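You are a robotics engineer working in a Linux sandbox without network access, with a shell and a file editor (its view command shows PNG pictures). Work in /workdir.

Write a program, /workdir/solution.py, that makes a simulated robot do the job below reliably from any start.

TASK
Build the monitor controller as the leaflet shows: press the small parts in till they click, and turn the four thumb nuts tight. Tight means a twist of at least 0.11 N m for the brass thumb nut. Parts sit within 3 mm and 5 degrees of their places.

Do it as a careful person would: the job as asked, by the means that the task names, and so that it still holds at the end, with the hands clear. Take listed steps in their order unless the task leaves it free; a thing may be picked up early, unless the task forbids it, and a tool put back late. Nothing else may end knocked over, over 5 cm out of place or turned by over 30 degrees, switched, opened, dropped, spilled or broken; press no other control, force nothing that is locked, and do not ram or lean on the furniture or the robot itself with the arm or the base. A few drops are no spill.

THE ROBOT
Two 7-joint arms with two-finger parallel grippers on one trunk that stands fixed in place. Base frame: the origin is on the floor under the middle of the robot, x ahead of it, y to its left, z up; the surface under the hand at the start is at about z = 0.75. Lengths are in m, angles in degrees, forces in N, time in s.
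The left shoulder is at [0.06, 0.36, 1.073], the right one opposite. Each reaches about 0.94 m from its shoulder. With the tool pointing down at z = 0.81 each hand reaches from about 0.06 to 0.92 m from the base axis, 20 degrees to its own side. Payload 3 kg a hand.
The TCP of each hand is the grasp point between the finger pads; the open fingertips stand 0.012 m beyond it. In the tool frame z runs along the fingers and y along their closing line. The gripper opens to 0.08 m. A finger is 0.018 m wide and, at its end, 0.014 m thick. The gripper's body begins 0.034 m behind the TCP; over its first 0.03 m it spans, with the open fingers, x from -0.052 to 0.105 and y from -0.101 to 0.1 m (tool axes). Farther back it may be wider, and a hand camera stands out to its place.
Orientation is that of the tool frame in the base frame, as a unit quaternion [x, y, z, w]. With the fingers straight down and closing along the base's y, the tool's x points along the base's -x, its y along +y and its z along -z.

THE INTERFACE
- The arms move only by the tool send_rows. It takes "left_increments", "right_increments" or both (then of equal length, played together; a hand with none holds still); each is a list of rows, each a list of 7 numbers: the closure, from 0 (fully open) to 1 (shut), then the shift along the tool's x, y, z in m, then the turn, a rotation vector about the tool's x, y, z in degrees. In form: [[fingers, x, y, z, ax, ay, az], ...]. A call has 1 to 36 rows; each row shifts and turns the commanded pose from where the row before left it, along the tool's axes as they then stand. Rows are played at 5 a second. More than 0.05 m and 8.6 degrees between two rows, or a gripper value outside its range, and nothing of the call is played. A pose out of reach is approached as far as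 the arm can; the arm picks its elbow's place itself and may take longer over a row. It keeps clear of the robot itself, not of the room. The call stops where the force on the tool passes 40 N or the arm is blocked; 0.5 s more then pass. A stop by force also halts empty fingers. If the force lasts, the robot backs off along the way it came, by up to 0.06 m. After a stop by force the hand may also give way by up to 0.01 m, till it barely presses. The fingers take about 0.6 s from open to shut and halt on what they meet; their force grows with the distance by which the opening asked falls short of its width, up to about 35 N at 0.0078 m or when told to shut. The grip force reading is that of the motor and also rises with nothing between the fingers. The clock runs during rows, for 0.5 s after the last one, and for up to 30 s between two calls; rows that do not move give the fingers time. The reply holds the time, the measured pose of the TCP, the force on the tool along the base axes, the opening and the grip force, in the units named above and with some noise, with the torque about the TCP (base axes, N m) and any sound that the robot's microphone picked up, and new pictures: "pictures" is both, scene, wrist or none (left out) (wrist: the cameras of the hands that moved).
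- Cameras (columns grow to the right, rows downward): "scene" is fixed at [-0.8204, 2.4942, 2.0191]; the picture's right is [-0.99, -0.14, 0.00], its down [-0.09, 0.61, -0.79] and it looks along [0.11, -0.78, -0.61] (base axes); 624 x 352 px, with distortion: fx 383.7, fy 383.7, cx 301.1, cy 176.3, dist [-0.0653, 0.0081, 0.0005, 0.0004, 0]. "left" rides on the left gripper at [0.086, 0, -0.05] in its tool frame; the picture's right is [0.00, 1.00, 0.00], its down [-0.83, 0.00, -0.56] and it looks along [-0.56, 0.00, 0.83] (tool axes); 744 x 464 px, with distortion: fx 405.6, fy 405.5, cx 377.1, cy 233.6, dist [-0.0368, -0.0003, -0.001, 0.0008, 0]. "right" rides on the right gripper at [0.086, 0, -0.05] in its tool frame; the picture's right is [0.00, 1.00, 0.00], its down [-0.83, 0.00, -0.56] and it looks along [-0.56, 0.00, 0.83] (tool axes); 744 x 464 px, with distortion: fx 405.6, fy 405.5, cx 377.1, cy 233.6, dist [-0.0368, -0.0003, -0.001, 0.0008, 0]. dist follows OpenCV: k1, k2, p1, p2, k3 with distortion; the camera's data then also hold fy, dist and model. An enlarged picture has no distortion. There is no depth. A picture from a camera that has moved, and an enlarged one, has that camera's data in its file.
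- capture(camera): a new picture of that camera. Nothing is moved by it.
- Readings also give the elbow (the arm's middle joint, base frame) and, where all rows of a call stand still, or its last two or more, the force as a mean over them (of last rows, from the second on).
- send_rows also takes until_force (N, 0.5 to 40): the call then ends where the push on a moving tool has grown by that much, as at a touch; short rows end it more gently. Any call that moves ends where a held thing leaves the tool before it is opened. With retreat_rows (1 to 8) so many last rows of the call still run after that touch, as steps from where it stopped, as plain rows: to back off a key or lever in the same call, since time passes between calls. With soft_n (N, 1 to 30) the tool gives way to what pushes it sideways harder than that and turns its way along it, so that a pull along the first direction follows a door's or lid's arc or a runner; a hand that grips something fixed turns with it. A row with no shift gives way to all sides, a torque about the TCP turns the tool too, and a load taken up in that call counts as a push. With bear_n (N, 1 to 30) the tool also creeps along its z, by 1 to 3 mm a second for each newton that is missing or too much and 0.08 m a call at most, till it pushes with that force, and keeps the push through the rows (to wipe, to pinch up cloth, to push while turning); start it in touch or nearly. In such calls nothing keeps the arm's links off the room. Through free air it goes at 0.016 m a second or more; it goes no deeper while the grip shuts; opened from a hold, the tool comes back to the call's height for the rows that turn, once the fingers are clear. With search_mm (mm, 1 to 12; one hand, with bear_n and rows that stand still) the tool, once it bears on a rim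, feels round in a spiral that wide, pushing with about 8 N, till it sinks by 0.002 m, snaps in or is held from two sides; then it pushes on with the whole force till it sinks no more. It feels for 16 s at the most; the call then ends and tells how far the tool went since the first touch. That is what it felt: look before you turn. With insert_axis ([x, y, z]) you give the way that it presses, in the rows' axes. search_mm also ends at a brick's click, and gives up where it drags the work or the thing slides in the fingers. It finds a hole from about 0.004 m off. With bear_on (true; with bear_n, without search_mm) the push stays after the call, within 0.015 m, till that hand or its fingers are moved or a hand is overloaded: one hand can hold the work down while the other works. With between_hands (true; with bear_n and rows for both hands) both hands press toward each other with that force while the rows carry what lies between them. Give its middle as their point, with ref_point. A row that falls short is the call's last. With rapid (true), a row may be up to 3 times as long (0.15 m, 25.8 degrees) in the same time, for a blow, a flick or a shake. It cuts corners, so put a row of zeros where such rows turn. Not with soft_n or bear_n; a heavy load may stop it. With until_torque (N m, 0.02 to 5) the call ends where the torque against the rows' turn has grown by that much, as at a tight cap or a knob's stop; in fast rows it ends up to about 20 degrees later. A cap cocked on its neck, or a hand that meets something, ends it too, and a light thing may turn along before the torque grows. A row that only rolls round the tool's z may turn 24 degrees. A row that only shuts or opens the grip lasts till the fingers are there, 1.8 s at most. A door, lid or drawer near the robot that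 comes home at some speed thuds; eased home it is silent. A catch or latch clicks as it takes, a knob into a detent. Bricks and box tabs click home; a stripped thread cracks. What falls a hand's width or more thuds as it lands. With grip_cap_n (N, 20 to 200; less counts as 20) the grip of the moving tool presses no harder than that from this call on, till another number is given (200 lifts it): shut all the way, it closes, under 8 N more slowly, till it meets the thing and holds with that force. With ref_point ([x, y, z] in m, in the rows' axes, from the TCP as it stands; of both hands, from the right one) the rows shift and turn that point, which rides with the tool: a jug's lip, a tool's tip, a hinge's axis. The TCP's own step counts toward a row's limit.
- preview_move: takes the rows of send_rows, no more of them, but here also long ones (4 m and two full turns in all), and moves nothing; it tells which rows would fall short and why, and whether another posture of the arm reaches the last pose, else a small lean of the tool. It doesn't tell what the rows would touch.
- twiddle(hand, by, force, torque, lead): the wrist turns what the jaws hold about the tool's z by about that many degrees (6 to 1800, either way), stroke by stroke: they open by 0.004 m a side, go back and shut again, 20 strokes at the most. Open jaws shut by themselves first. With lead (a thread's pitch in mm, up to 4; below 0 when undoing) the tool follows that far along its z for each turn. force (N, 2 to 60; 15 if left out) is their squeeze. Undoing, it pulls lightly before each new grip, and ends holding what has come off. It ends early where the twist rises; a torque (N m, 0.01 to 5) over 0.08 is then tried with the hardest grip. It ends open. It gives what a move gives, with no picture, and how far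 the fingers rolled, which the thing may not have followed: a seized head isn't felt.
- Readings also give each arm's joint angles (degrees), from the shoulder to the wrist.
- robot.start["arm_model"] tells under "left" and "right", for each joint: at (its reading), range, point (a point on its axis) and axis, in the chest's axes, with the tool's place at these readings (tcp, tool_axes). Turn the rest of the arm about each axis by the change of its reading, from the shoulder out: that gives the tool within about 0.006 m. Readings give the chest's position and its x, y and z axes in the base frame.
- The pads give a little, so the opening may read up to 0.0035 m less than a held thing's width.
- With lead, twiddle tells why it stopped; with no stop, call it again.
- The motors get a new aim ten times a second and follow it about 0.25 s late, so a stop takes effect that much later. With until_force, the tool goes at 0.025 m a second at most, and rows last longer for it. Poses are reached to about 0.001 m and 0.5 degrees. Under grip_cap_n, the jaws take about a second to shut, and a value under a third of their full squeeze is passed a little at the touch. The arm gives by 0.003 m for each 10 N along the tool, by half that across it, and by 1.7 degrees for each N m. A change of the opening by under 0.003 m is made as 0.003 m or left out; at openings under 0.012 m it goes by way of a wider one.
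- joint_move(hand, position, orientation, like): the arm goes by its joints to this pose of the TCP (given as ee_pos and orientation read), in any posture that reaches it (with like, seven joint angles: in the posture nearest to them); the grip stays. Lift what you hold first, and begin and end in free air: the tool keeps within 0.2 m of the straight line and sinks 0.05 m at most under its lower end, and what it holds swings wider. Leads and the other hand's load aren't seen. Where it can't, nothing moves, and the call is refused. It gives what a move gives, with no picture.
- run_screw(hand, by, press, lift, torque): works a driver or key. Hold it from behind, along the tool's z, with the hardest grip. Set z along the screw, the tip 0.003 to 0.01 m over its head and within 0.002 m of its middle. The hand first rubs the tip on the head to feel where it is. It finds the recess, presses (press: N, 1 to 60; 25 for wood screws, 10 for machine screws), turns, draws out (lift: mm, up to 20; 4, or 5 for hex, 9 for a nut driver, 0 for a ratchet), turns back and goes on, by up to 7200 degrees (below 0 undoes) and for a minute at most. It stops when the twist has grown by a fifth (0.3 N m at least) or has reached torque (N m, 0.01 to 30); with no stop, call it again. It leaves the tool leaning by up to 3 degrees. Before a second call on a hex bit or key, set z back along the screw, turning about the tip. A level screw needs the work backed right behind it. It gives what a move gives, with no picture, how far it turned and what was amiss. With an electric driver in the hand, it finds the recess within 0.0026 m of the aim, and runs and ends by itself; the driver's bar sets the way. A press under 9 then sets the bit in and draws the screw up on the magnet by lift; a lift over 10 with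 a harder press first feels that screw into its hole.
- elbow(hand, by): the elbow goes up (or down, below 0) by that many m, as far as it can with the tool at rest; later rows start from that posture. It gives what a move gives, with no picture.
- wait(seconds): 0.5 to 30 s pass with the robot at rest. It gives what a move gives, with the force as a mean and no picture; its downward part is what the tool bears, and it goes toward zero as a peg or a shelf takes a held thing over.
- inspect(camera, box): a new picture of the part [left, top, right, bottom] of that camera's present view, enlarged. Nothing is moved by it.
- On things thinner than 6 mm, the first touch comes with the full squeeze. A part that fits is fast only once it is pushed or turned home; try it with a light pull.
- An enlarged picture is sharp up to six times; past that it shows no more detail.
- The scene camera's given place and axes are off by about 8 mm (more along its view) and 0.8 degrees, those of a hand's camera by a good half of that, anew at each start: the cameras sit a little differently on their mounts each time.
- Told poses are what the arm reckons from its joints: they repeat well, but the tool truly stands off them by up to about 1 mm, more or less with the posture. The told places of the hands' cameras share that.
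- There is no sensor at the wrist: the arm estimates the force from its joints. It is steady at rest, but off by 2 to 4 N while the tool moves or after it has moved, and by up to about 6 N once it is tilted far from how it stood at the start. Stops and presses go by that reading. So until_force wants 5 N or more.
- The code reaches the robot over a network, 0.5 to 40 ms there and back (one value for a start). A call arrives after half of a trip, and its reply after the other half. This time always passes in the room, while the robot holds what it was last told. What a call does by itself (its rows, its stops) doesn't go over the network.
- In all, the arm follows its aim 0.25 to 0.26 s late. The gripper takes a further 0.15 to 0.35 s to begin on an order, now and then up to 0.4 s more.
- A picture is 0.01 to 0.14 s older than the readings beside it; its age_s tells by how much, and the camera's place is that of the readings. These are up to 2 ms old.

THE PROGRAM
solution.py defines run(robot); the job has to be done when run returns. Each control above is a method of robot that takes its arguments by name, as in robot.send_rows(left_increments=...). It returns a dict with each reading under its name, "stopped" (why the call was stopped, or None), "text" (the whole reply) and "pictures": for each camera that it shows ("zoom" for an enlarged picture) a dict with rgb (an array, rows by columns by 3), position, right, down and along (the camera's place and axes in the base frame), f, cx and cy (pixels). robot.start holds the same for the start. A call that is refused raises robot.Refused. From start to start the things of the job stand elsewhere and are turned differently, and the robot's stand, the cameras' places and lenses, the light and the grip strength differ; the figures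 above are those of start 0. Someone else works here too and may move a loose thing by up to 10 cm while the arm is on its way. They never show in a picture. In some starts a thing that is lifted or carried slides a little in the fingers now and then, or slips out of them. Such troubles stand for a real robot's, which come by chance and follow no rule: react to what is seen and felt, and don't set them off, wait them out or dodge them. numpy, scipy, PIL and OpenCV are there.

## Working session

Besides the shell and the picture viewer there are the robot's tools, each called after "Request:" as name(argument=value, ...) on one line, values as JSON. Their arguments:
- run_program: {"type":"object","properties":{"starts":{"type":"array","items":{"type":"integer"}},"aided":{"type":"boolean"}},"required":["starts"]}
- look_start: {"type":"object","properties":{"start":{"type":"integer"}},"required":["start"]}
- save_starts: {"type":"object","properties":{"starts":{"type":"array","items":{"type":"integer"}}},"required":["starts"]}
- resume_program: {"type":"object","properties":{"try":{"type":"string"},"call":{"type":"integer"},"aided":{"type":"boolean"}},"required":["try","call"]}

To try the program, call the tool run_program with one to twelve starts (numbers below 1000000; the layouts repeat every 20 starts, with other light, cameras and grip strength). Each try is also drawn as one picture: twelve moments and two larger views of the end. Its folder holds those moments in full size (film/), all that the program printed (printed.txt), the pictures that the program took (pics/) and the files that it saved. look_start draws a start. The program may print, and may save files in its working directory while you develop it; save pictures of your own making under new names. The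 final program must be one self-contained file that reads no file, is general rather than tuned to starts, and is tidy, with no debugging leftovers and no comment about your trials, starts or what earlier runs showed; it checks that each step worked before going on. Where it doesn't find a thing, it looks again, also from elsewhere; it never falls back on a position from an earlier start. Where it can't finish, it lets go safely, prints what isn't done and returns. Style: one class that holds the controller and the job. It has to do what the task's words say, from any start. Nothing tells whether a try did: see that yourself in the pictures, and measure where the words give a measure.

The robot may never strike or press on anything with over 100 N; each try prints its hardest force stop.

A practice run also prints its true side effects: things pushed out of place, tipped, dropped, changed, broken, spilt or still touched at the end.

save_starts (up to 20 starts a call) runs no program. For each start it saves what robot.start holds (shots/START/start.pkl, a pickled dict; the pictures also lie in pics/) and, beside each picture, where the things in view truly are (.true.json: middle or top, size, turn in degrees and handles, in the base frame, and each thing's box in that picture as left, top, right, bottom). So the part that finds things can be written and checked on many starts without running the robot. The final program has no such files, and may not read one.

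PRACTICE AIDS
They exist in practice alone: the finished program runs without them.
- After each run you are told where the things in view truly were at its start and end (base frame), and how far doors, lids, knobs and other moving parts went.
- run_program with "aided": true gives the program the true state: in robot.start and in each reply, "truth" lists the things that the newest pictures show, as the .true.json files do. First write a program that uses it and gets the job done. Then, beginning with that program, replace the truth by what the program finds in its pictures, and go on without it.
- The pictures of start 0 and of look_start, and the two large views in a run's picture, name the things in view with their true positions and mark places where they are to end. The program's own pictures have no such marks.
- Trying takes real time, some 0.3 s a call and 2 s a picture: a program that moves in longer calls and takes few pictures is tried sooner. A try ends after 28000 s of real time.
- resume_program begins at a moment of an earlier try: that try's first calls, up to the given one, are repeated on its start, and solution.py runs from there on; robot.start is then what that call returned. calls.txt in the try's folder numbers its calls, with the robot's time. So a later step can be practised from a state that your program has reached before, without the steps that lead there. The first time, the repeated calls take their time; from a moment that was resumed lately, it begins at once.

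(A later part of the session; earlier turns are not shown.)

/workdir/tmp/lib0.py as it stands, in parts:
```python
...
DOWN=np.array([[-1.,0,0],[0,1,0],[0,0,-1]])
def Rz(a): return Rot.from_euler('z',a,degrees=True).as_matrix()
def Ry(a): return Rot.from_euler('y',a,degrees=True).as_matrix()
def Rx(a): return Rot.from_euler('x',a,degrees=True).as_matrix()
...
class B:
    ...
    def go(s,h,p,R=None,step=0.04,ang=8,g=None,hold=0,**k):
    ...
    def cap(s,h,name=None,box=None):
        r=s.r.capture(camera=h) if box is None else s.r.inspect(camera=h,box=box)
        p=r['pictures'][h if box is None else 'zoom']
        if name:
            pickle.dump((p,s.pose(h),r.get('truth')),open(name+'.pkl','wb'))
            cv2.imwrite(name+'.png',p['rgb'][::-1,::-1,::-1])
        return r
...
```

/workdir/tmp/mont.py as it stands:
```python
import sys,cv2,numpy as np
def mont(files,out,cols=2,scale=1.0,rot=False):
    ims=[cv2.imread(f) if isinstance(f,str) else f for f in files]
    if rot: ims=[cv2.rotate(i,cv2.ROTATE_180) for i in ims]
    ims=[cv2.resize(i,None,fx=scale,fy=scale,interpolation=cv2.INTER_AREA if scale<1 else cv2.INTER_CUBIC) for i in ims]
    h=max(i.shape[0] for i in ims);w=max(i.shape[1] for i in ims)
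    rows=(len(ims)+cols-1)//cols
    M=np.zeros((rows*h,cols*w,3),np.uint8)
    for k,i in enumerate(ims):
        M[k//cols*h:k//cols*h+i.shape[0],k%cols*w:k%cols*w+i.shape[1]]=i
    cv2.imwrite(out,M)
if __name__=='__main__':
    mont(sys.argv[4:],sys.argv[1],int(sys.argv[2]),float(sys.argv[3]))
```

Request:
run_program(starts=[7], aided=true)

```text
start 7: the program ran to its end; ended at 122 s after 112 calls; force stops 0; side effects: none; picture: runs/006_start7/film.png
truly, at the start (base frame, m): steel controller base middle [0.599, -0.001, 0.784], turned -90.0 degrees; green controller board middle [0.481, 0.002, 0.764], turned -115.0 degrees; white spacer middle [0.619, 0.417, 0.764], turned -129.0 degrees; white spacer middle [0.566, 0.426, 0.764], turned -112.0 degrees; white spacer middle [0.746, 0.258, 0.771], turned 70.0 degrees; white spacer middle [0.658, 0.138, 0.771], turned 43.0 degrees; clear cover middle [0.616, 0.26, 0.767], turned -90.0 degrees; black heat sink middle [0.486, 0.115, 0.766], turned 43.0 degrees; blue audio module middle [0.626, -0.124, 0.76], turned 161.0 degrees; orange fuse middle [0.731, 0.041, 0.76], turned 43.0 degrees; brass thumb nut middle [0.755, -0.154, 0.763], turned 131.0 degrees; brass thumb nut middle [0.535, -0.199, 0.763], turned 12.0 degrees; brass thumb nut middle [0.643, -0.195, 0.763], turned -15.0 degrees; brass thumb nut middle [0.69, -0.266, 0.763], turned -117.0 degrees; blue kit board middle [0.598, 0.045, 0.758], turned -90.0 degrees
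truly, at the end (base frame, m): steel controller base middle [0.599, -0.001, 0.784], turned -90.0 degrees; green controller board middle [0.481, 0.002, 0.764], turned -115.0 degrees; white spacer middle [0.658, 0.138, 0.771], turned 43.0 degrees; clear cover middle [0.616, 0.26, 0.767], turned -90.0 degrees; red firmware module middle [0.499, -0.271, 0.76], turned -26.0 degrees; blue audio module middle [0.626, -0.124, 0.76], turned 161.0 degrees; orange fuse middle [0.731, 0.041, 0.76], turned 43.0 degrees; yellow voltage jumper middle [0.494, -0.185, 0.761], turned 29.0 degrees; brass thumb nut middle [0.755, -0.154, 0.763], turned 131.0 degrees; brass thumb nut middle [0.535, -0.199, 0.763], turned 12.0 degrees; brass thumb nut middle [0.643, -0.195, 0.763], turned -15.0 degrees; brass thumb nut middle [0.69, -0.266, 0.763], turned -117.0 degrees; blue kit board middle [0.598, 0.045, 0.758], turned -90.0 degrees; leaflet middle [0.89, 0.04, 0.883], turned -90.0 degrees
r mm [-0.61 -0.8  -0.86] [ 0.   -0.17  0.  ] [4.3, 26.0, 4.5, 112.2, 3.1, 75.3, 7.3] [-0.2, 0.0, 0.3] 62.7
right err mm [-0.05 -0.8   0.25] [-0.11  0.05 -0.01] [2.3, -1.2, 4.2, 164.0, -35.1, 2.9, 41.4] [-0.2, 0.5, 1.1] 64.8
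right err mm [ 0.   -1.05 -0.45] [ 0.03 -0.12  0.31] [5.7, 5.6, -3.2, 147.5, 31.8, 30.0, -115.9] [-2.0, 0.3, 1.8] 68.0
right err mm [-0.43 -0.49 -0.35] [ 0.18 -0.24 -0.12] [54.1, 4.9, -33.9, 150.5, -29.0, 25.5, 106.8] [-2.0, 0.2, 0.3] 72.4
right err mm [-0.01 -0.7  -0.86] [ 0.14 -0.03  0.08] [22.8, 55.7, -8.3, 60.6, 15.9, 97.1, 13.2] [-2.4, -0.6, 0.2] 75.1
right err mm [0.35 0.   0.55] [ 0.24  0.07 -0.08] [45.8, 19.4, -19.7, 134.0, -0.9, 14.4, 28.9] [0.7, -1.4, -0.3] 77.3
right err mm [-0.1   0.25  0.65] [ 0.03 -0.08 -0.01] [-6.6, 25.6, 22.4, 120.8, 9.8, 32.0, -84.6] [-0.6, 0.3, 2.4] 80.3
right err mm [-0.03 -0.59  0.15] [ 0.16 -0.13 -0.55] [67.1, 33.5, -38.1, 114.4, 7.9, 39.4, 88.1] [0.2, -1.2, -0.3] 84.7
right err mm [-52.01 -36.6   -0.76] [ -2.36 -14.53 -17.97] [27.9, 72.8, -8.9, 29.7, 21.4, 92.5, 40.5] [-0.7, -0.2, -0.5] 87.3
right err mm [-42.65  -7.7  -25.35] [ -2.11 -14.47 -18.44] [73.7, 47.5, -39.4, 105.5, 3.0, 21.3, 63.8] [1.0, -0.8, -1.7] 89.5
right err mm [-64.2  -21.05 -12.05] [ -2.2  -14.56 -18.22] [17.1, 35.4, 10.1, 110.4, -18.1, 14.3, -32.6] [0.0, -1.1, 1.6] 92.6
right err mm [-31.03 -17.09 -18.85] [ -2.03 -14.66 -18.36] [70.4, 63.2, -45.2, 74.0, 17.0, 55.0, 115.2] [-0.1, -2.0, -0.8] 97.1
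right err mm [-104.91   46.7   -62.16] [ -1.95 -14.63 -18.23] [44.4, 17.9, -16.0, 139.0, 29.8, 41.0, 21.2] [-1.7, -1.7, 1.7] 99.7
right err mm [-93.95  76.8  -86.25] [ -1.87 -14.35 -18.53] [114.5, 36.4, -49.0, 161.5, 20.0, -8.1, 70.6] [0.2, -2.6, -0.6] 101.7
right err mm [-116.9    61.85  -73.45] [ -2.12 -14.62 -18.38] [56.9, 21.5, -30.6, 168.2, -20.8, -30.0, -23.3] [-0.1, -1.6, 0.0] 104.8
right err mm [-82.03  65.81 -79.05] [ -1.87 -14.24 -18.75] [128.9, 61.8, -64.5, 141.0, 61.0, 37.6, 95.7] [-0.5, -1.7, -1.8] 109.2
right err mm [-146.61   -8.7   -13.46] [ -1.99 -14.28 -18.33] [61.1, 43.8, -60.1, 113.3, 46.8, 72.4, -5.6] [0.0, -0.4, -0.4] 111.9
right err mm [-137.15   20.9   -37.25] [ -2.14 -14.58 -18.21] [90.9, 39.3, -53.7, 142.1, 109.2, 4.0, -42.5] [0.3, -0.2, -0.8] 114.1
right err mm [-159.      7.05  -24.55] [ -1.79 -14.29 -18.34] [88.6, 51.2, -76.5, 144.2, 100.8, 49.7, -135.9] [-0.3, -1.1, -1.0] 117.3
right err mm [-124.03    9.81  -29.95] [ -1.94 -14.33 -18.65] [103.0, 62.0, -70.0, 136.1, 65.2, 34.7, 67.0] [0.3, -1.8, -2.2] 121.7
```

```bash
cd /workdir; R=runs/006_start7; python3 tmp/mont.py tmp/m.png 2 1 $R/pcb0_0.png $R/pcb0_1.png $R/pcb0_2.png $R/pcb1_0.png $R/pcb1_1.png $R/pcb1_2.png; python3 tmp/mont.py tmp/m2.png 2 1 $R/base0_z.png $R/base4_z.png $R/base3_s.png $R/heat1.png $R/spacer1.png $R/cover0.png
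```

```text
(no output)
```

View /workdir/tmp/m.png

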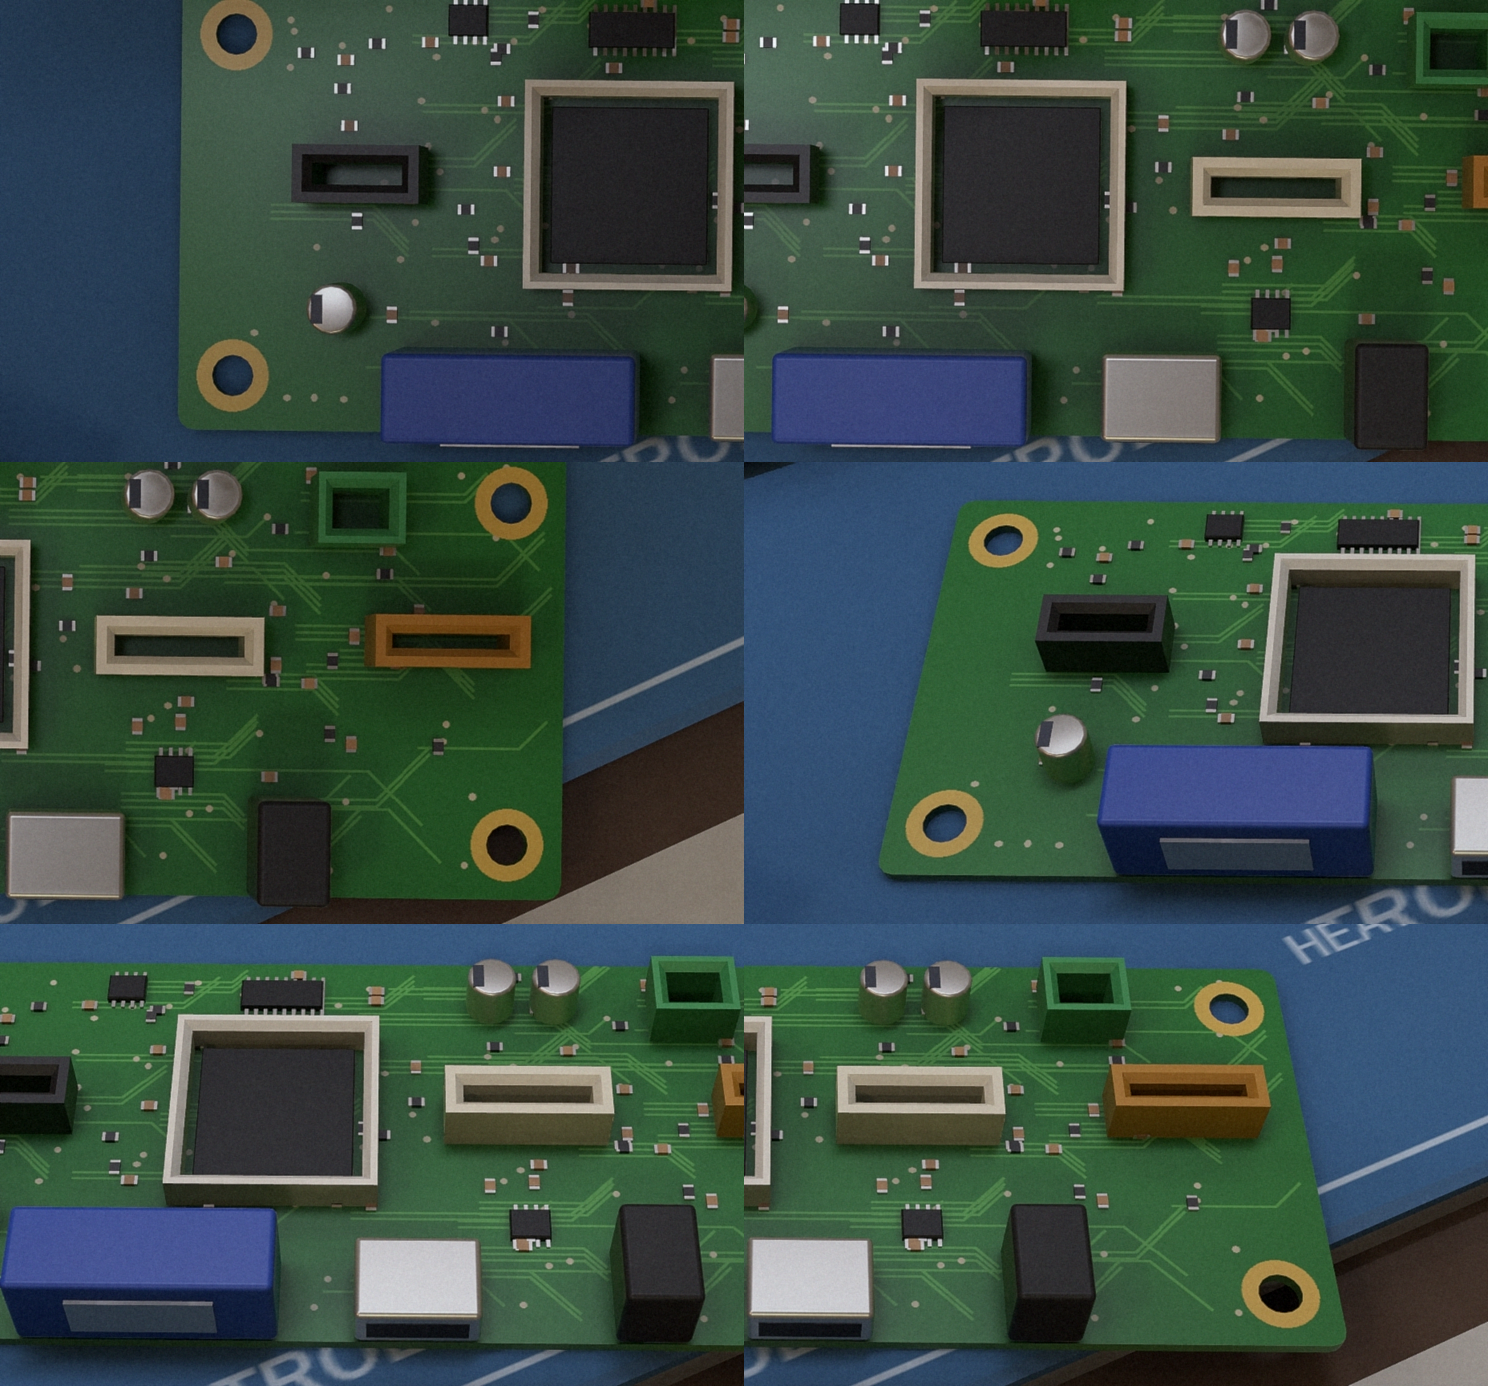

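View /workdir/tmp/m2.png

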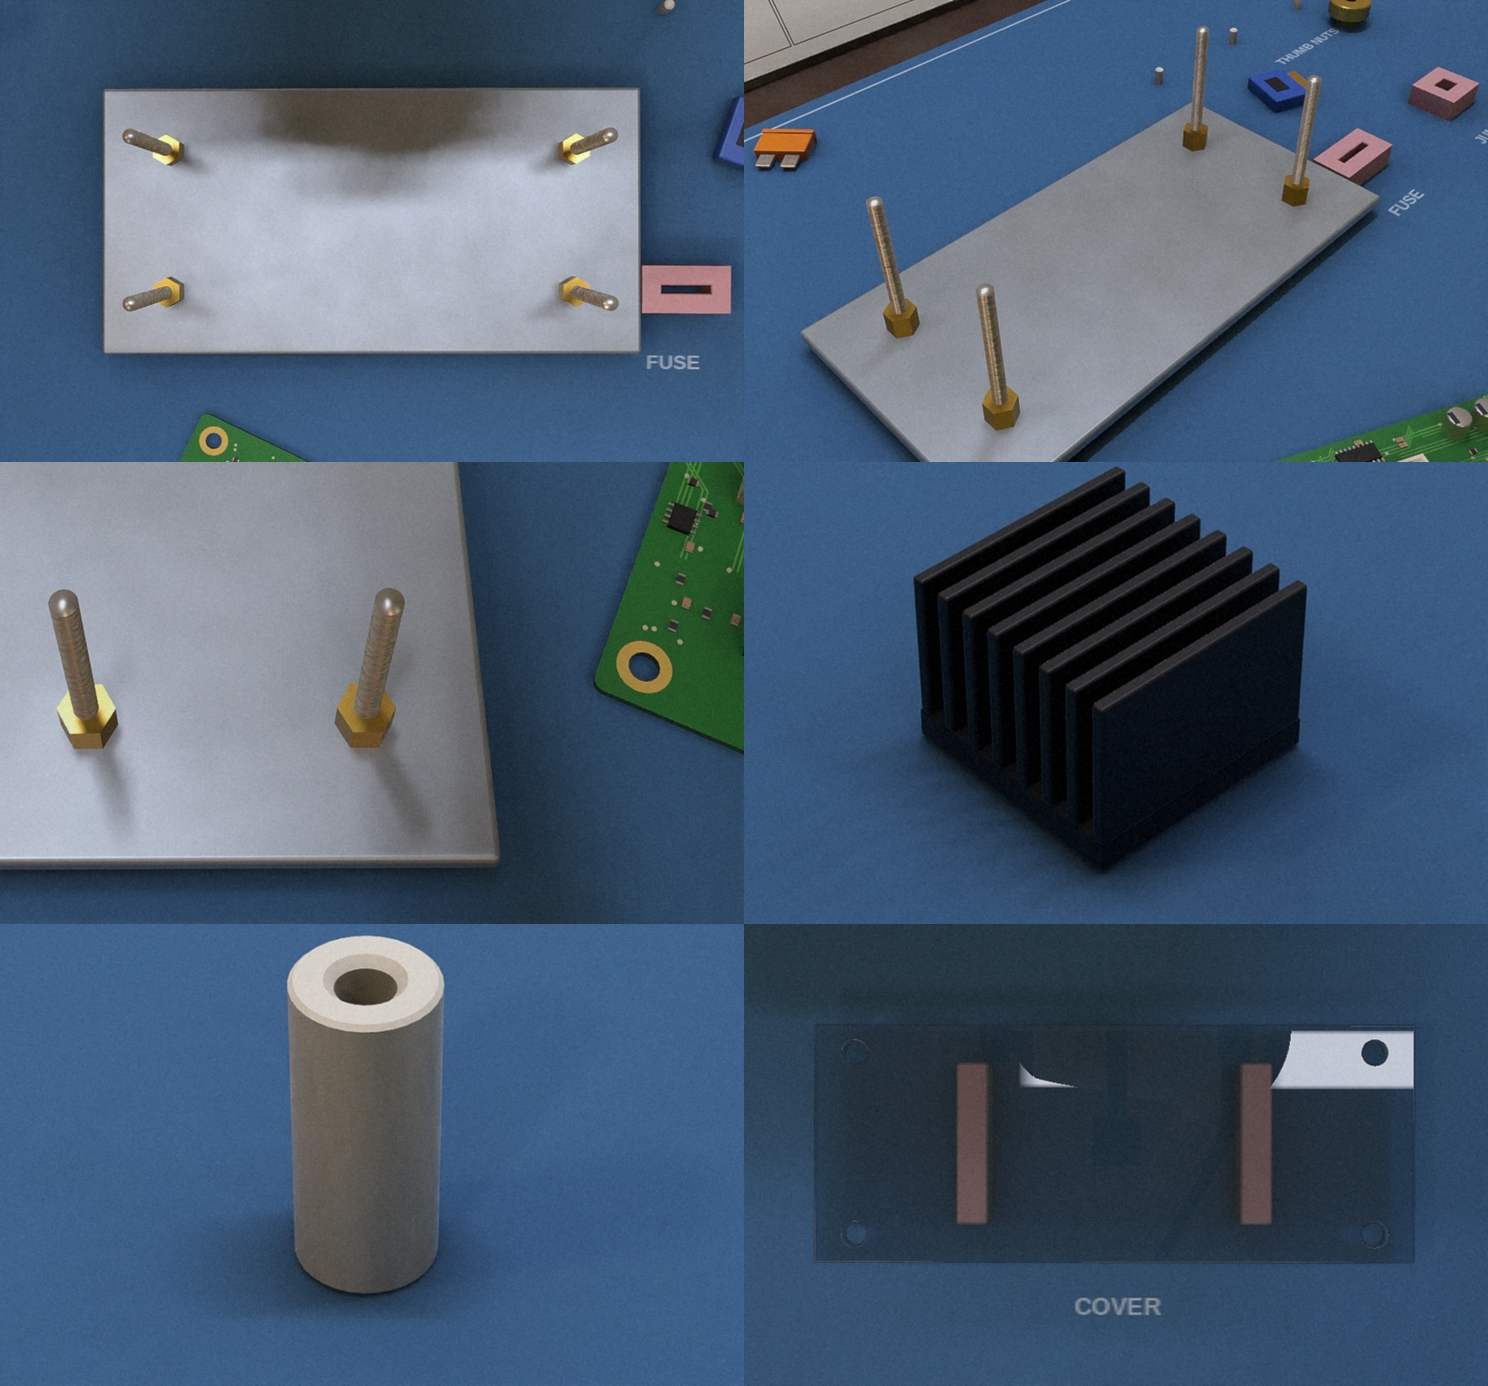

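```bash
cd /workdir; R=runs/006_start7; python3 tmp/mont.py tmp/m.png 3 0.7 $R/red0.png $R/red1.png $R/red2.png $R/blue0.png $R/blue1.png $R/blue2.png $R/fuse0.png $R/fuse1.png $R/fuse2.png $R/jumper0.png $R/jumper1.png $R/nut0.png; head -c 3000 $R/printed.txt | tail -c 1500
```

```text
 20.9] [-0.4, -1.7, 1.4] 33.7
left err mm [-0.35  0.    0.15] [-0.13 -0.17  0.1 ] [24.6, 3.6, 5.3, 153.5, -39.0, 12.3, 67.5] [-0.4, 1.1, 0.9] 35.8
left err mm [ 0.6   0.15 -0.45] [ 0.05 -0.02 -0.16] [-20.1, 9.1, 41.9, 146.8, 21.3, 22.4, -88.5] [-0.6, 0.0, 1.0] 38.8
left err mm [ 0.39 -0.1  -1.36] [ 0.21 -0.03  0.3 ] [12.1, 67.1, 10.2, 38.6, 1.1, 107.1, 19.2] [1.7, 0.4, -0.9] 42.0
left err mm [ 0.05  0.4  -0.25] [ 0.11 -0.06  0.01] [20.8, 19.7, 0.8, 128.8, -18.7, 18.4, 38.5] [-1.5, -0.9, 2.2] 44.1
left err mm [-0.3   0.05 -0.65] [-0.36  0.08 -0.01] [-26.0, 34.0, 40.6, 114.3, -10.4, 36.6, -72.9] [-0.1, -0.1, 1.1] 47.1
left err mm [ 0.09 -0.1  -1.26] [ 0.   -0.03  0.  ] [-1.2, 45.9, 12.6, 78.0, -3.2, 90.5, 11.3] [-1.5, -0.3, -0.6] 50.5
left err mm [-0.55  0.6  -0.75] [-0.14 -0.17  0.21] [1.5, 11.4, 7.2, 144.4, -21.4, 9.9, 29.3] [-0.5, 1.2, -0.1] 52.5
left err mm [-0.3   0.05 -1.15] [-0.27  0.16 -0.02] [-48.2, 29.7, 49.4, 125.9, -11.8, 35.3, -82.8] [-1.8, 0.3, 0.8] 55.5
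left err mm [-0.6 -0.1 -1. ] [-0.23  0.11  0.23] [-60.8, -31.1, 48.9, 134.1, 24.7, 69.5, -25.3] [-1.7, -1.0, 0.2] 58.7
right err mm [ 0.21  0.4  -0.36] [ 0.03 -0.17  0.11] [10.9, 34.2, 8.5, 74.1, 6.0, 104.1, 19.0] [-2.3, 0.5, -0.5] 60.9
{'base': {'name': 'steel controller base', 'centre': [0.599, -0.001, 0.784], 'size': [0.17, 0.084, 0.055], 'yaw': -90.0, 'tilt': 0, 'foot_top_z': [0.757, 0.812]}, 'board': {'name': 'blue kit board', 'centre': [0.598, 0.045, 0.758], 'size': [0.64, 0.32, 0.016], 'yaw': -90.0, 'tilt':
```

View /workdir/tmp/m.png

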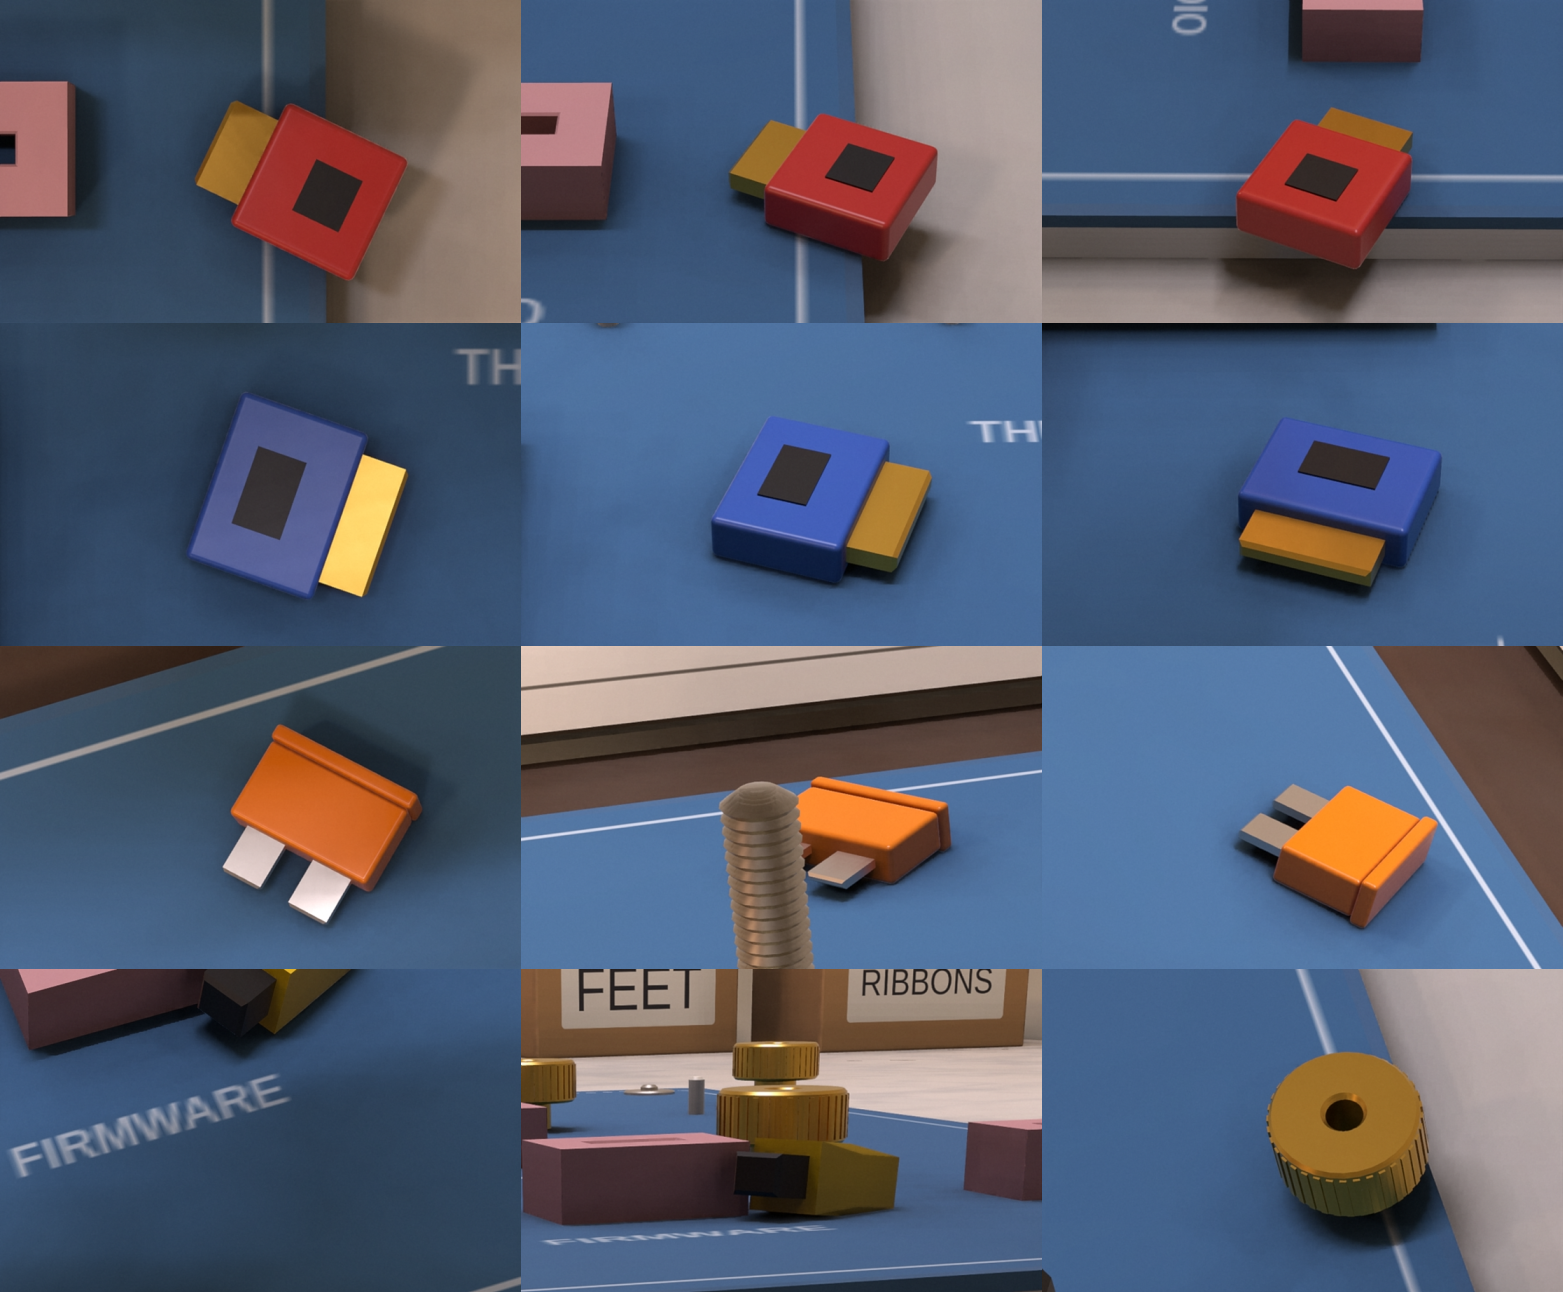

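```bash
cd /workdir
cat > tmp/v0.py <<'E'
import numpy as np, cv2, pickle
from scipy.spatial.transform import Rotation as Rot
from scipy.optimize import least_squares
def load(f):
    p,pose,tr=pickle.load(open(f+'.pkl','rb'))
    return p,pose
def camR(p): return np.array([p['right'],p['down'],p['along']]).T
def rings(p):
    im=cv2.GaussianBlur(p['rgb'].astype(np.float32),(0,0),1)
    g=(im[...,0]-im[...,2])/(im.sum(2)+10)
    m=((g>0.12)&(im[...,0]>im[...,1])).astype(np.uint8)
    cs,h=cv2.findContours(m,cv2.RETR_CCOMP,cv2.CHAIN_APPROX_NONE)
    out=[]
    for c,hh in zip(cs,h[0]):
        if hh[3]<0 and hh[2]>=0 and len(c)>100:
            e=cv2.fitEllipse(c); a=cv2.contourArea(c)
            if abs(a/(np.pi*e[1][0]*e[1][1]/4)-1)<0.01 and e[1][0]/e[1][1]>0.6 and c[:,0].min()>1:
                ci=max([cs[i] for i in range(len(cs)) if h[0][i][3]>=0 and cs[h[0][i][3]] is c],key=len)
                out.append((e,cv2.fitEllipse(ci)))
    return out
E
cat > tmp/a.py <<'E'
import sys; sys.path.insert(0,'tmp')
from v0 import *
R='runs/006_start7/'
obs=[]
Rp=Rot.from_euler('z',-115,degrees=True).as_matrix()
for k in range(6):
    for j in (0,2):
        p,pose=load(R+f'pcb{k}_{j}')
        for e,ei in rings(p):
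            d=np.array([(e[0][0]-p['cx'])/p['f'],(e[0][1]-p['cy'])/p['f'],1])
            w=camR(p)@d; t=(0.7586-p['position'][2])/w[2]; X=p['position']+t*w
            L=Rp.T@(X-[0.481,0.002,0])
            print(k,j,np.round(L[:2]*1000,2),'dia',np.round(max(e[1])/p['f']*t*1000,2),np.round(max(ei[1])/p['f']*t*1000,2),p['f'])
            obs.append((k,int(L[0]>0)*2+int(L[1]>0),d,p,pose))
    print(np.round(pose[1].T@(p['position']-pose[0])*1000,2),np.round(Rot.from_matrix(pose[1].T@camR(p)).as_rotvec(degrees=True),2))
def res(x):
    r=[]
    for k,i,d,p,pose in obs:
        C=camR(p); Cc=C@Rot.from_rotvec(x[:3]).as_matrix(); c=p['position']+C@x[3:6]
        v=Cc.T@(x[6+3*i:9+3*i]-c); r+=list((v[:2]/v[2]-d[:2])*v[2]*1000)
    return r
x0=np.r_[np.zeros(6),np.concatenate([Rp@[sx*.063,sy*.022,0]+[0.481,0.002,0.7586] for sx in(-1,1) for sy in (-1,1)])]
s=least_squares(res,x0)
print(np.degrees(s.x[:3]),s.x[3:6]*1000); P=s.x[6:].reshape(4,3); print(P, [np.linalg.norm(P[a]-P[b]) for a,b in[(0,1),(2,3),(0,2),(1,3)]]); print(np.round(s.fun,2))
E
python3 tmp/a.py
```

```text
0 0 [-62.51  25.82] dia 9.11 5.56 1707.9
0 0 [-62.8  -18.59] dia 9.29 5.43 1707.9
0 2 [64.83 24.91] dia 9.46 5.23 1703.9
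0 2 [ 64.45 -19.63] dia 9.3 2.9 1703.9
[ 86.13  -0.62 -50.29] [-26.72 -26.75  87.08]
1 0 [-63.33  26.51] dia 9.51 5.47 1706.5
1 0 [-63.75 -18.45] dia 9.74 5.67 1706.5
1 2 [65.37 25.62] dia 9.55 5.5 1703.9
1 2 [ 64.84 -19.48] dia 9.82 4.37 1703.9
[ 86.43  -0.52 -50.26] [-26.68 -26.82  86.96]
2 0 [-58.99  21.95] dia 8.85 5.88 1475.2
2 0 [-59.36 -22.4 ] dia 9.2 5.5 1475.2
2 2 [68.22 21.11] dia 9.33 5.27 1471.2
2 2 [ 67.97 -23.39] dia 9.25 4.36 1471.2
[ 85.41  -0.11 -50.33] [-26.72 -26.94  86.91]
3 0 [-59.91  22.15] dia 9.57 5.55 1299.0
3 0 [-60.28 -22.74] dia 9.62 5.46 1299.0
3 2 [69.64 21.1 ] dia 9.41 5.24 1647.1
3 2 [ 69.41 -23.97] dia 9.37 4.78 1647.1
[ 86.62  -0.59 -49.95] [-26.72 -26.85  86.87]
4 0 [-65.73  24.81] dia 9.3 5.36 1804.2
4 0 [-66.03 -19.98] dia 9.47 5.45 1804.2
4 2 [62.34 23.63] dia 9.75 5.69 1587.1
[ 86.65   0.47 -50.02] [-26.59 -26.78  87.25]
5 0 [-60.57  24.82] dia 9.71 5.73 1603.0
5 2 [68.01 23.95] dia 9.38 5.29 1802.8
5 2 [ 67.6  -20.96] dia 9.54 4.54 1802.8
[ 86.21  -0.63 -50.59] [-26.72 -26.76  86.9 ]
[ 0.2202929   0.41950041 -0.88086331] [-1.50012649 -2.830913    3.44173716]
[[ 0.48629716  0.06805383  0.75750053]
 [ 0.5263378   0.04979239  0.75740256]
 [ 0.43413691 -0.04628412  0.75839219]
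 [ 0.47398097 -0.06455653  0.75815787]] [np.float64(0.04400843813038448), np.float64(0.043834745424457394), np.float64(0.12567677316752987), np.float64(0.12576757544222286)]
[ 0.03 -0.06  0.03 -0.02  0.03 -0.03  0.03 -0.05  0.07 -0.17  0.02 -0.24
  0.03 -0.21 -0.02 -0.03 -0.02  0.03 -0.09 -0.02 -0.08  0.01 -0.09  0.02
  0.12  0.13  0.17  0.11  0.03  0.08  0.09  0.   -0.13  0.15 -0.08  0.17
 -0.19  0.21 -0.02 -0.09 -0.   -0.04  0.07  0.05]
```

```bash
cd /workdir; cat > tmp/a.py <<'E'
import sys,glob; sys.path.insert(0,'tmp')
from v0 import *
a=np.radians(34.2); Cn=np.array([[0,1,0],[-np.cos(a),0,-np.sin(a)],[-np.sin(a),0,np.cos(a)]]).T
for n in ['pcb0','pcb1','pcb2','pcb3','pcb4','pcb5','base0','base1','base2','base3','base4','heat0','heat1','heat2','cover0','cover1','cover2','rtop','red0','red1','red2','red3','blue0','blue1','blue2','blue3']:
    p,(t,R)=load('runs/006_start7/'+n)
    Rc=camR(p)@Cn.T
    print(n,np.round((p['position']-Rc@[0.086,0,-0.05]-t)*1000,2),np.round(Rot.from_matrix(Rc@R.T).as_rotvec(degrees=True),2))
E
python3 tmp/a.py
```

```text
pcb0 [-0.31 -0.56  0.26] [0.01 0.07 0.02]
pcb1 [-0.52 -0.25  0.22] [-0.09  0.08  0.09]
pcb2 [-0.39 -0.6   0.08] [0.   0.11 0.11]
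pcb3 [-0.52  0.01  0.25] [-0.02  0.12  0.11]
pcb4 [-0.64 -0.28 -0.16] [-0.14  0.1  -0.05]
pcb5 [-0.6   0.07  0.55] [0.03 0.08 0.09]
base0 [-0.54 -0.53  0.06] [-0.02  0.03  0.04]
base1 [-0.81 -0.34 -0.1 ] [-0.02  0.13  0.04]
base2 [-0.54 -0.87  0.53] [-0.03  0.12  0.06]
base3 [-0.38 -0.07  0.09] [-0.11  0.18  0.12]
base4 [-0.97 -0.04 -0.26] [-0.07  0.15  0.12]
heat0 [-0.49 -0.06 -0.15] [-0.12  0.06 -0.01]
heat1 [-0.56 -0.01 -0.03] [-0.14  0.11  0.09]
heat2 [-0.68  0.15  0.18] [-0.12  0.11  0.01]
cover0 [-0.54 -0.41  0.02] [-0.09  0.08  0.05]
cover1 [-0.92 -0.42 -0.18] [-0.    0.02 -0.  ]
cover2 [-0.48 -0.37  0.15] [-0.08  0.07  0.04]
rtop [-0.96 -0.24  0.4 ] [-0.13  0.11  0.03]
red0 [-0.44 -0.16  0.87] [-0.02  0.03 -0.03]
red1 [-0.94  0.01  0.05] [ 0.02  0.07 -0.01]
red2 [-0.31 -0.29  0.34] [-0.05  0.09 -0.06]
red3 [-0.55  0.23  0.47] [-0.18  0.11 -0.02]
blue0 [-0.59 -0.27  0.64] [-0.11  0.05  0.02]
blue1 [-0.69 -0.17  0.21] [-0.    0.14 -0.03]
blue2 [-0.44 -0.65  0.41] [ 0.05  0.06 -0.02]
blue3 [-0.82  0.32  0.46] [-0.1   0.14  0.12]
```

```bash
cd /workdir; cat > tmp/a.py <<'E'
import sys; sys.path.insert(0,'tmp')
from v0 import *
R='runs/006_start7/'
Rp=Rot.from_euler('z',-115,degrees=True).as_matrix()
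def pnp(k):
    X=[];U=[]
    for j in (0,2):
        p,pose=load(R+f'pcb{k}_{j}')
        for e,ei in rings(p):
            d=np.array([(e[0][0]-p['cx'])/p['f'],(e[0][1]-p['cy'])/p['f'],1])
            w=camR(p)@d; t=(0.7586-p['position'][2])/w[2]; L=Rp.T@(p['position']+t*w-[0.481,0.002,0])
            X.append([63*np.sign(L[0]),22*np.sign(L[1]),0]);U.append(d[:2])
    X=np.array(X,float);U=np.array(U)
    C0=Rp.T@camR(p); c0=Rp.T@(p['position']-[0.481,0.002,0.7586])*1000
    C0=C0@Rot.from_rotvec([0.22,0.42,-0.88],degrees=True).as_matrix()
    def res(x):
        v=(X-c0-x[3:])@(C0@Rot.from_rotvec(x[:3]).as_matrix()); return np.r_[((v[:,:2]/v[:,2:]-U)*220).ravel(),x[:3]*30]
    s=least_squares(res,np.zeros(6)); 
    print(k,np.round(s.fun,2),np.round(np.degrees(s.x[:3]),2))
    return C0@Rot.from_rotvec(s.x[:3]).as_matrix(),c0+s.x[3:]
cams={k:pnp(k) for k in (0,1,2,3)}
def ray(k,j,x,y):
    p,_=load(R+f'pcb{k}_{j}'); H,W=p['rgb'].shape[:2]
    d=cams[k][0]@np.array([(W-1-x-p['cx'])/p['f'],(H-1-y-p['cy'])/p['f'],1]); return cams[k][1],d/np.linalg.norm(d)
def tri(a,b):
    A=0;B=0
    for c,d in (ray(*a),ray(*b)):
        M=np.eye(3)-np.outer(d,d);A=A+M;B=B+M@c
    return np.round(np.linalg.solve(A,B),2)
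O={(0,0):(0,0),(0,1):(744,0),(0,2):(0,462),(1,0):(744,462),(1,1):(0,924),(1,2):(744,924)}
def T(n,j0,p0,j1,p1): print(n,tri((0,j0,p0[0]-O[0,j0][0],p0[1]-O[0,j0][1]),(1,j1,p1[0]-O[1,j1][0],p1[1]-O[1,j1][1])))
T('black TL',0,(292,145),0,(1042,595));T('black BR',0,(418,204),0,(1161,643))
T('frame TL',1,(917,79),1,(178,1015));T('frame BR',1,(1124,291),1,(377,1185))
T('cream TL',1,(1192,157),1,(446,1066));T('cream BR',1,(1360,218),1,(613,1114))
T('orange TL',2,(375,614),2,(1115,1066));T('orange BR',2,(530,668),2,(1270,1106))
T('green TL',2,(319,472),2,(1042,957));T('green BR',2,(406,545),2,(1131,1010))
T('vga TL',1,(773,354),1,(11,1207));T('vga BR',1,(1026,446),1,(276,1287))
T('usb TL',1,(1104,355),1,(360,1239));T('usb BR',1,(1221,442),1,(480,1316))
T('jack TL',2,(259,802),2,(1011,1206));T('jack BR',2,(330,907),2,(1095,1299))
T('cap',0,(332,309),0,(1061,734));T('cap2',1,(1246,35),1,(491,977));T('cap3',1,(1313,35),1,(555,977))
T('chip',1,(944,107),1,(204,1048))
def at(n,k,j,p,z):
    c,d=ray(k,j,p[0]-O[k,j][0],p[1]-O[k,j][1]); print(n,np.round(c+d*(z-c[2])/d[2],2))
at('edge',0,0,(179,400),0);at('edge',0,0,(300,431),0);at('edge',0,2,(562,860),0);at('edge',1,1,(400,963),0)
for n,j,a,b,z in [('black in',0,(313,163),(403,186),5),('frame in',1,(929,91),(1113,279),4),('cream in',1,(1210,176),(1342,199),5),('orange in',2,(392,633),(510,648),5),('green in',2,(334,488),(390,530),5)]:
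    at(n,0,j,a,z);at(n,0,j,b,z)
E
python3 tmp/a.py
```

```text
0 [-0.   -0.    0.01  0.05 -0.02 -0.02  0.01 -0.02 -0.   -0.01  0.22] [-0.01 -0.02  0.42]
1 [ 0.02  0.04 -0.02  0.04  0.02 -0.04 -0.01 -0.04 -0.    0.03  0.28] [-0.01  0.05  0.53]
2 [ 0.03  0.05  0.   -0.05 -0.04  0.   -0.   -0.    0.01 -0.02  0.23] [ 0.03 -0.04  0.44]
3 [ 0.09  0.07 -0.06 -0.01  0.07  0.01 -0.11 -0.1   0.17 -0.07  0.24] [ 0.33 -0.14  0.46]
black TL [-53.93   7.41   7.01]
black BR [-38.06   0.25   6.74]
frame TL [-25.07  16.06   4.92]
frame BR [  1.19 -10.21   5.07]
cream TL [9.6  6.61 6.88]
cream BR [30.36 -0.7   7.01]
orange TL [44.67  7.23  6.58]
orange BR [63.55  0.73  7.22]
green TL [37.05 24.83  7.14]
green BR [47.91 15.86  7.25]
vga TL [-41.35 -18.14  12.02]
vga BR [-10.25 -28.82  12.65]
usb TL [ -0.99 -18.22   5.6 ]
usb BR [ 13.35 -28.82   6.28]
jack TL [ 29.66 -16.18  10.19]
jack BR [ 38.33 -28.9   10.74]
cap [-48.81 -13.03   6.22]
cap2 [15.99 21.93  6.04]
cap3 [24.38 22.03  6.01]
chip [-21.8   12.78   2.17]
edge [-69.84 -25.34   0.  ]
edge [-54.16 -29.13   0.  ]
edge [ 70.18 -23.84   0.  ]
edge [ 3.97 29.32 -0.  ]
black in [-51.68   5.27   5.  ]
black in [-40.29   2.51   5.  ]
frame in [-23.59  14.64   4.  ]
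frame in [-0.11 -8.76  4.  ]
cream in [11.88  4.34  5.  ]
cream in [28.44  1.66  5.  ]
orange in [46.87  4.95  5.  ]
orange in [61.71  3.24  5.  ]
green in [39.34 23.11  5.  ]
green in [46.45 17.91  5.  ]
```

```bash
cd /workdir
cat tmp/lib0.py > solution.py; cat >> solution.py <<'E'
def run(robot):
    b=B(robot)
    P=np.array([0.5,0,0.98]); s=np.array([0,1,1])/2**.5; n=np.array([0,-1,1])/2**.5
    RA=Rz(90)@Ry(-45)@DOWN; RB=Rx(-45)@DOWN
    b.go('right',P+s*0.004+n*0.009,RA,g=0.8,hold=2)
    for d in (0.15,0.08,0.05,0.03,0.02,0.01,0.0):
        tgt=P+s*(0.015+0.012+d)
        rows=b.rows('left',tgt,RB)
        print(d,robot.preview_move(left_increments=rows)['text'])
        r=b.go('left',tgt,RB,g=0.75,hold=2)
        b.cmd['left']=b.pose('left')
        if d in(0.05,0.0):
            b.cap('left',f'hl{d}');b.cap('right',f'hr{d}')
    print(r['text'])
    robot.inspect(camera='scene',box=[130,20,240,90])
E
```

```text
(no output)
```

Request:
run_program(starts=[7])

```text
start 7: the program ran to its end; ended at 13 s after 20 calls; force stops 0; side effects: none; picture: runs/007_start7/film.png
truly, at the start (base frame, m): steel controller base middle [0.599, -0.001, 0.784], turned -90.0 degrees; green controller board middle [0.481, 0.002, 0.764], turned -115.0 degrees; white spacer middle [0.619, 0.417, 0.764], turned -129.0 degrees; white spacer middle [0.566, 0.426, 0.764], turned -112.0 degrees; white spacer middle [0.746, 0.258, 0.771], turned 70.0 degrees; white spacer middle [0.658, 0.138, 0.771], turned 43.0 degrees; clear cover middle [0.616, 0.26, 0.767], turned -90.0 degrees; black heat sink middle [0.486, 0.115, 0.766], turned 43.0 degrees; blue audio module middle [0.626, -0.124, 0.76], turned 161.0 degrees; orange fuse middle [0.731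, 0.041, 0.76], turned 43.0 degrees; brass thumb nut middle [0.755, -0.154, 0.763], turned 131.0 degrees; brass thumb nut middle [0.535, -0.199, 0.763], turned 12.0 degrees; brass thumb nut middle [0.643, -0.195, 0.763], turned -15.0 degrees; brass thumb nut middle [0.69, -0.266, 0.763], turned -117.0 degrees; blue kit board middle [0.598, 0.045, 0.758], turned -90.0 degrees
truly, at the end (base frame, m): steel controller base middle [0.599, -0.001, 0.784], turned -90.0 degrees; green controller board middle [0.481, 0.002, 0.764], turned -115.0 degrees; white spacer middle [0.619, 0.417, 0.764], turned -129.0 degrees; white spacer middle [0.566, 0.426, 0.764], turned -112.0 degrees; white spacer middle [0.746, 0.258, 0.771], turned 70.0 degrees; white spacer middle [0.658, 0.138, 0.771], turned 43.0 degrees; clear cover middle [0.616, 0.26, 0.767], turned -90.0 degrees; black heat sink middle [0.486, 0.115, 0.766], turned 43.0 degrees; red firmware module middle [0.499, -0.271, 0.76], turned -26.0 degrees; blue audio module middle [0.626, -0.124, 0.76], turned 161.0 degrees; orange fuse middle [0.731, 0.041, 0.76], turned 43.0 degrees; yellow voltage jumper middle [0.494, -0.185, 0.761], turned 29.0 degrees; brass thumb nut middle [0.755, -0.154, 0.763], turned 131.0 degrees; brass thumb nut middle [0.535, -0.199, 0.763], turned 12.0 degrees; brass thumb nut middle [0.643, -0.195, 0.763], turned -15.0 degrees; brass thumb nut middle [0.69, -0.266, 0.763], turned -117.0 degrees
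right err mm [ 0.   -0.16  0.01] [-0.21 -0.29  0.06] [21.3, 4.1, 12.1, 132.6, 69.9, 37.9, -112.9] [-1.7, 0.6, 1.7] 3.6
0.15 every row is in reach
left err mm [-0.1   0.14  0.04] [-0.18  0.11 -0.04] [15.8, -14.7, 0.4, 136.6, 54.1, 57.4, -14.3] [-0.1, 1.6, -1.2] 5.7
0.08 every row is in reach
left err mm [ 0.1  -0.56 -0.56] [0.33 0.   0.  ] [19.4, -7.9, 4.3, 136.7, 60.4, 48.5, -17.4] [-1.1, 2.1, 0.0] 7.1
0.05 every row is in reach
left err mm [-0.1   0.55  0.15] [-0.18  0.04  0.11] [20.8, -4.6, 5.7, 136.1, 64.0, 45.5, -19.6] [-1.7, 2.5, 1.7] 8.3
0.03 every row is in reach
left err mm [-0.2  -0.01  0.09] [-0.18  0.04  0.11] [21.8, -2.1, 6.7, 135.4, 66.1, 43.2, -20.9] [-1.5, 1.7, 1.8] 9.6
0.02 every row is in reach
left err mm [ 0.   -0.13  0.07] [0.33 0.   0.  ] [22.3, -0.8, 7.3, 134.9, 66.4, 41.9, -20.9] [-1.7, 2.3, 0.6] 10.8
0.01 every row is in reach
left err mm [ 0.3   0.44 -0.06] [-0.18  0.04  0.11] [22.7, 0.5, 7.7, 134.4, 68.1, 41.2, -22.1] [0.0, 3.1, -0.2] 11.9
0.0 every row is in reach
left err mm [-0.1   0.11 -0.19] [ 0.33 -0.13 -0.32] [23.2, 1.9, 8.2, 133.7, 68.2, 40.2, -22.4] [-0.6, 1.2, 1.3] 13.1
t: 13.1
left_ee_pos: [0.4999, 0.0192, 0.9989]
left_orientation: [0.003, 0.925, -0.38, 0.0]
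left_contact_force: [-0.6, 1.2, 1.3]
left_mean force: [-0.64, 1.0, 1.18]
left_wrist_torque: [-0.03, -0.19, 0.08]
left_width: 0.02
left_grip_force: 0.0
left_joint angles: [23.2, 1.9, 8.2, 133.7, 68.2, 40.2, -22.4]
left_elbow: [0.1399, 0.313, 1.386]
right_ee_pos: [0.5, -0.0036, 0.9893]
right_orientation: [0.655, -0.652, -0.268, -0.271]
right_contact_force: [-3.0, -0.9, 1.8]
right_mean force: [-2.99, -0.8, 1.93]
right_wrist_torque: [0.03, -0.09, -0.25]
right_width: 0.0164
right_grip_force: 0.1
right_joint angles: [21.3, 4.1, 12.1, 132.5, 69.8, 37.8, -112.9]
right_elbow: [0.15, -0.306, 1.3822]
left joints allow a turn about the tool's z of: [180.0, -140.0]
chest position: [-0.0, -0.0, 1.073]
chest axes: [[1.0, 0.0, 0.0], [0.0, 1.0, 0.0], [0.0, 0.0, 1.0]]
```

```bash
cd /workdir; R=runs/007_start7; python3 tmp/mont.py tmp/m.png 2 0.8 $R/hl0.05.png $R/hl0.0.png $R/hr0.0.png $(ls $R/pics/*zoom.png)
```

```text
(no output)
```

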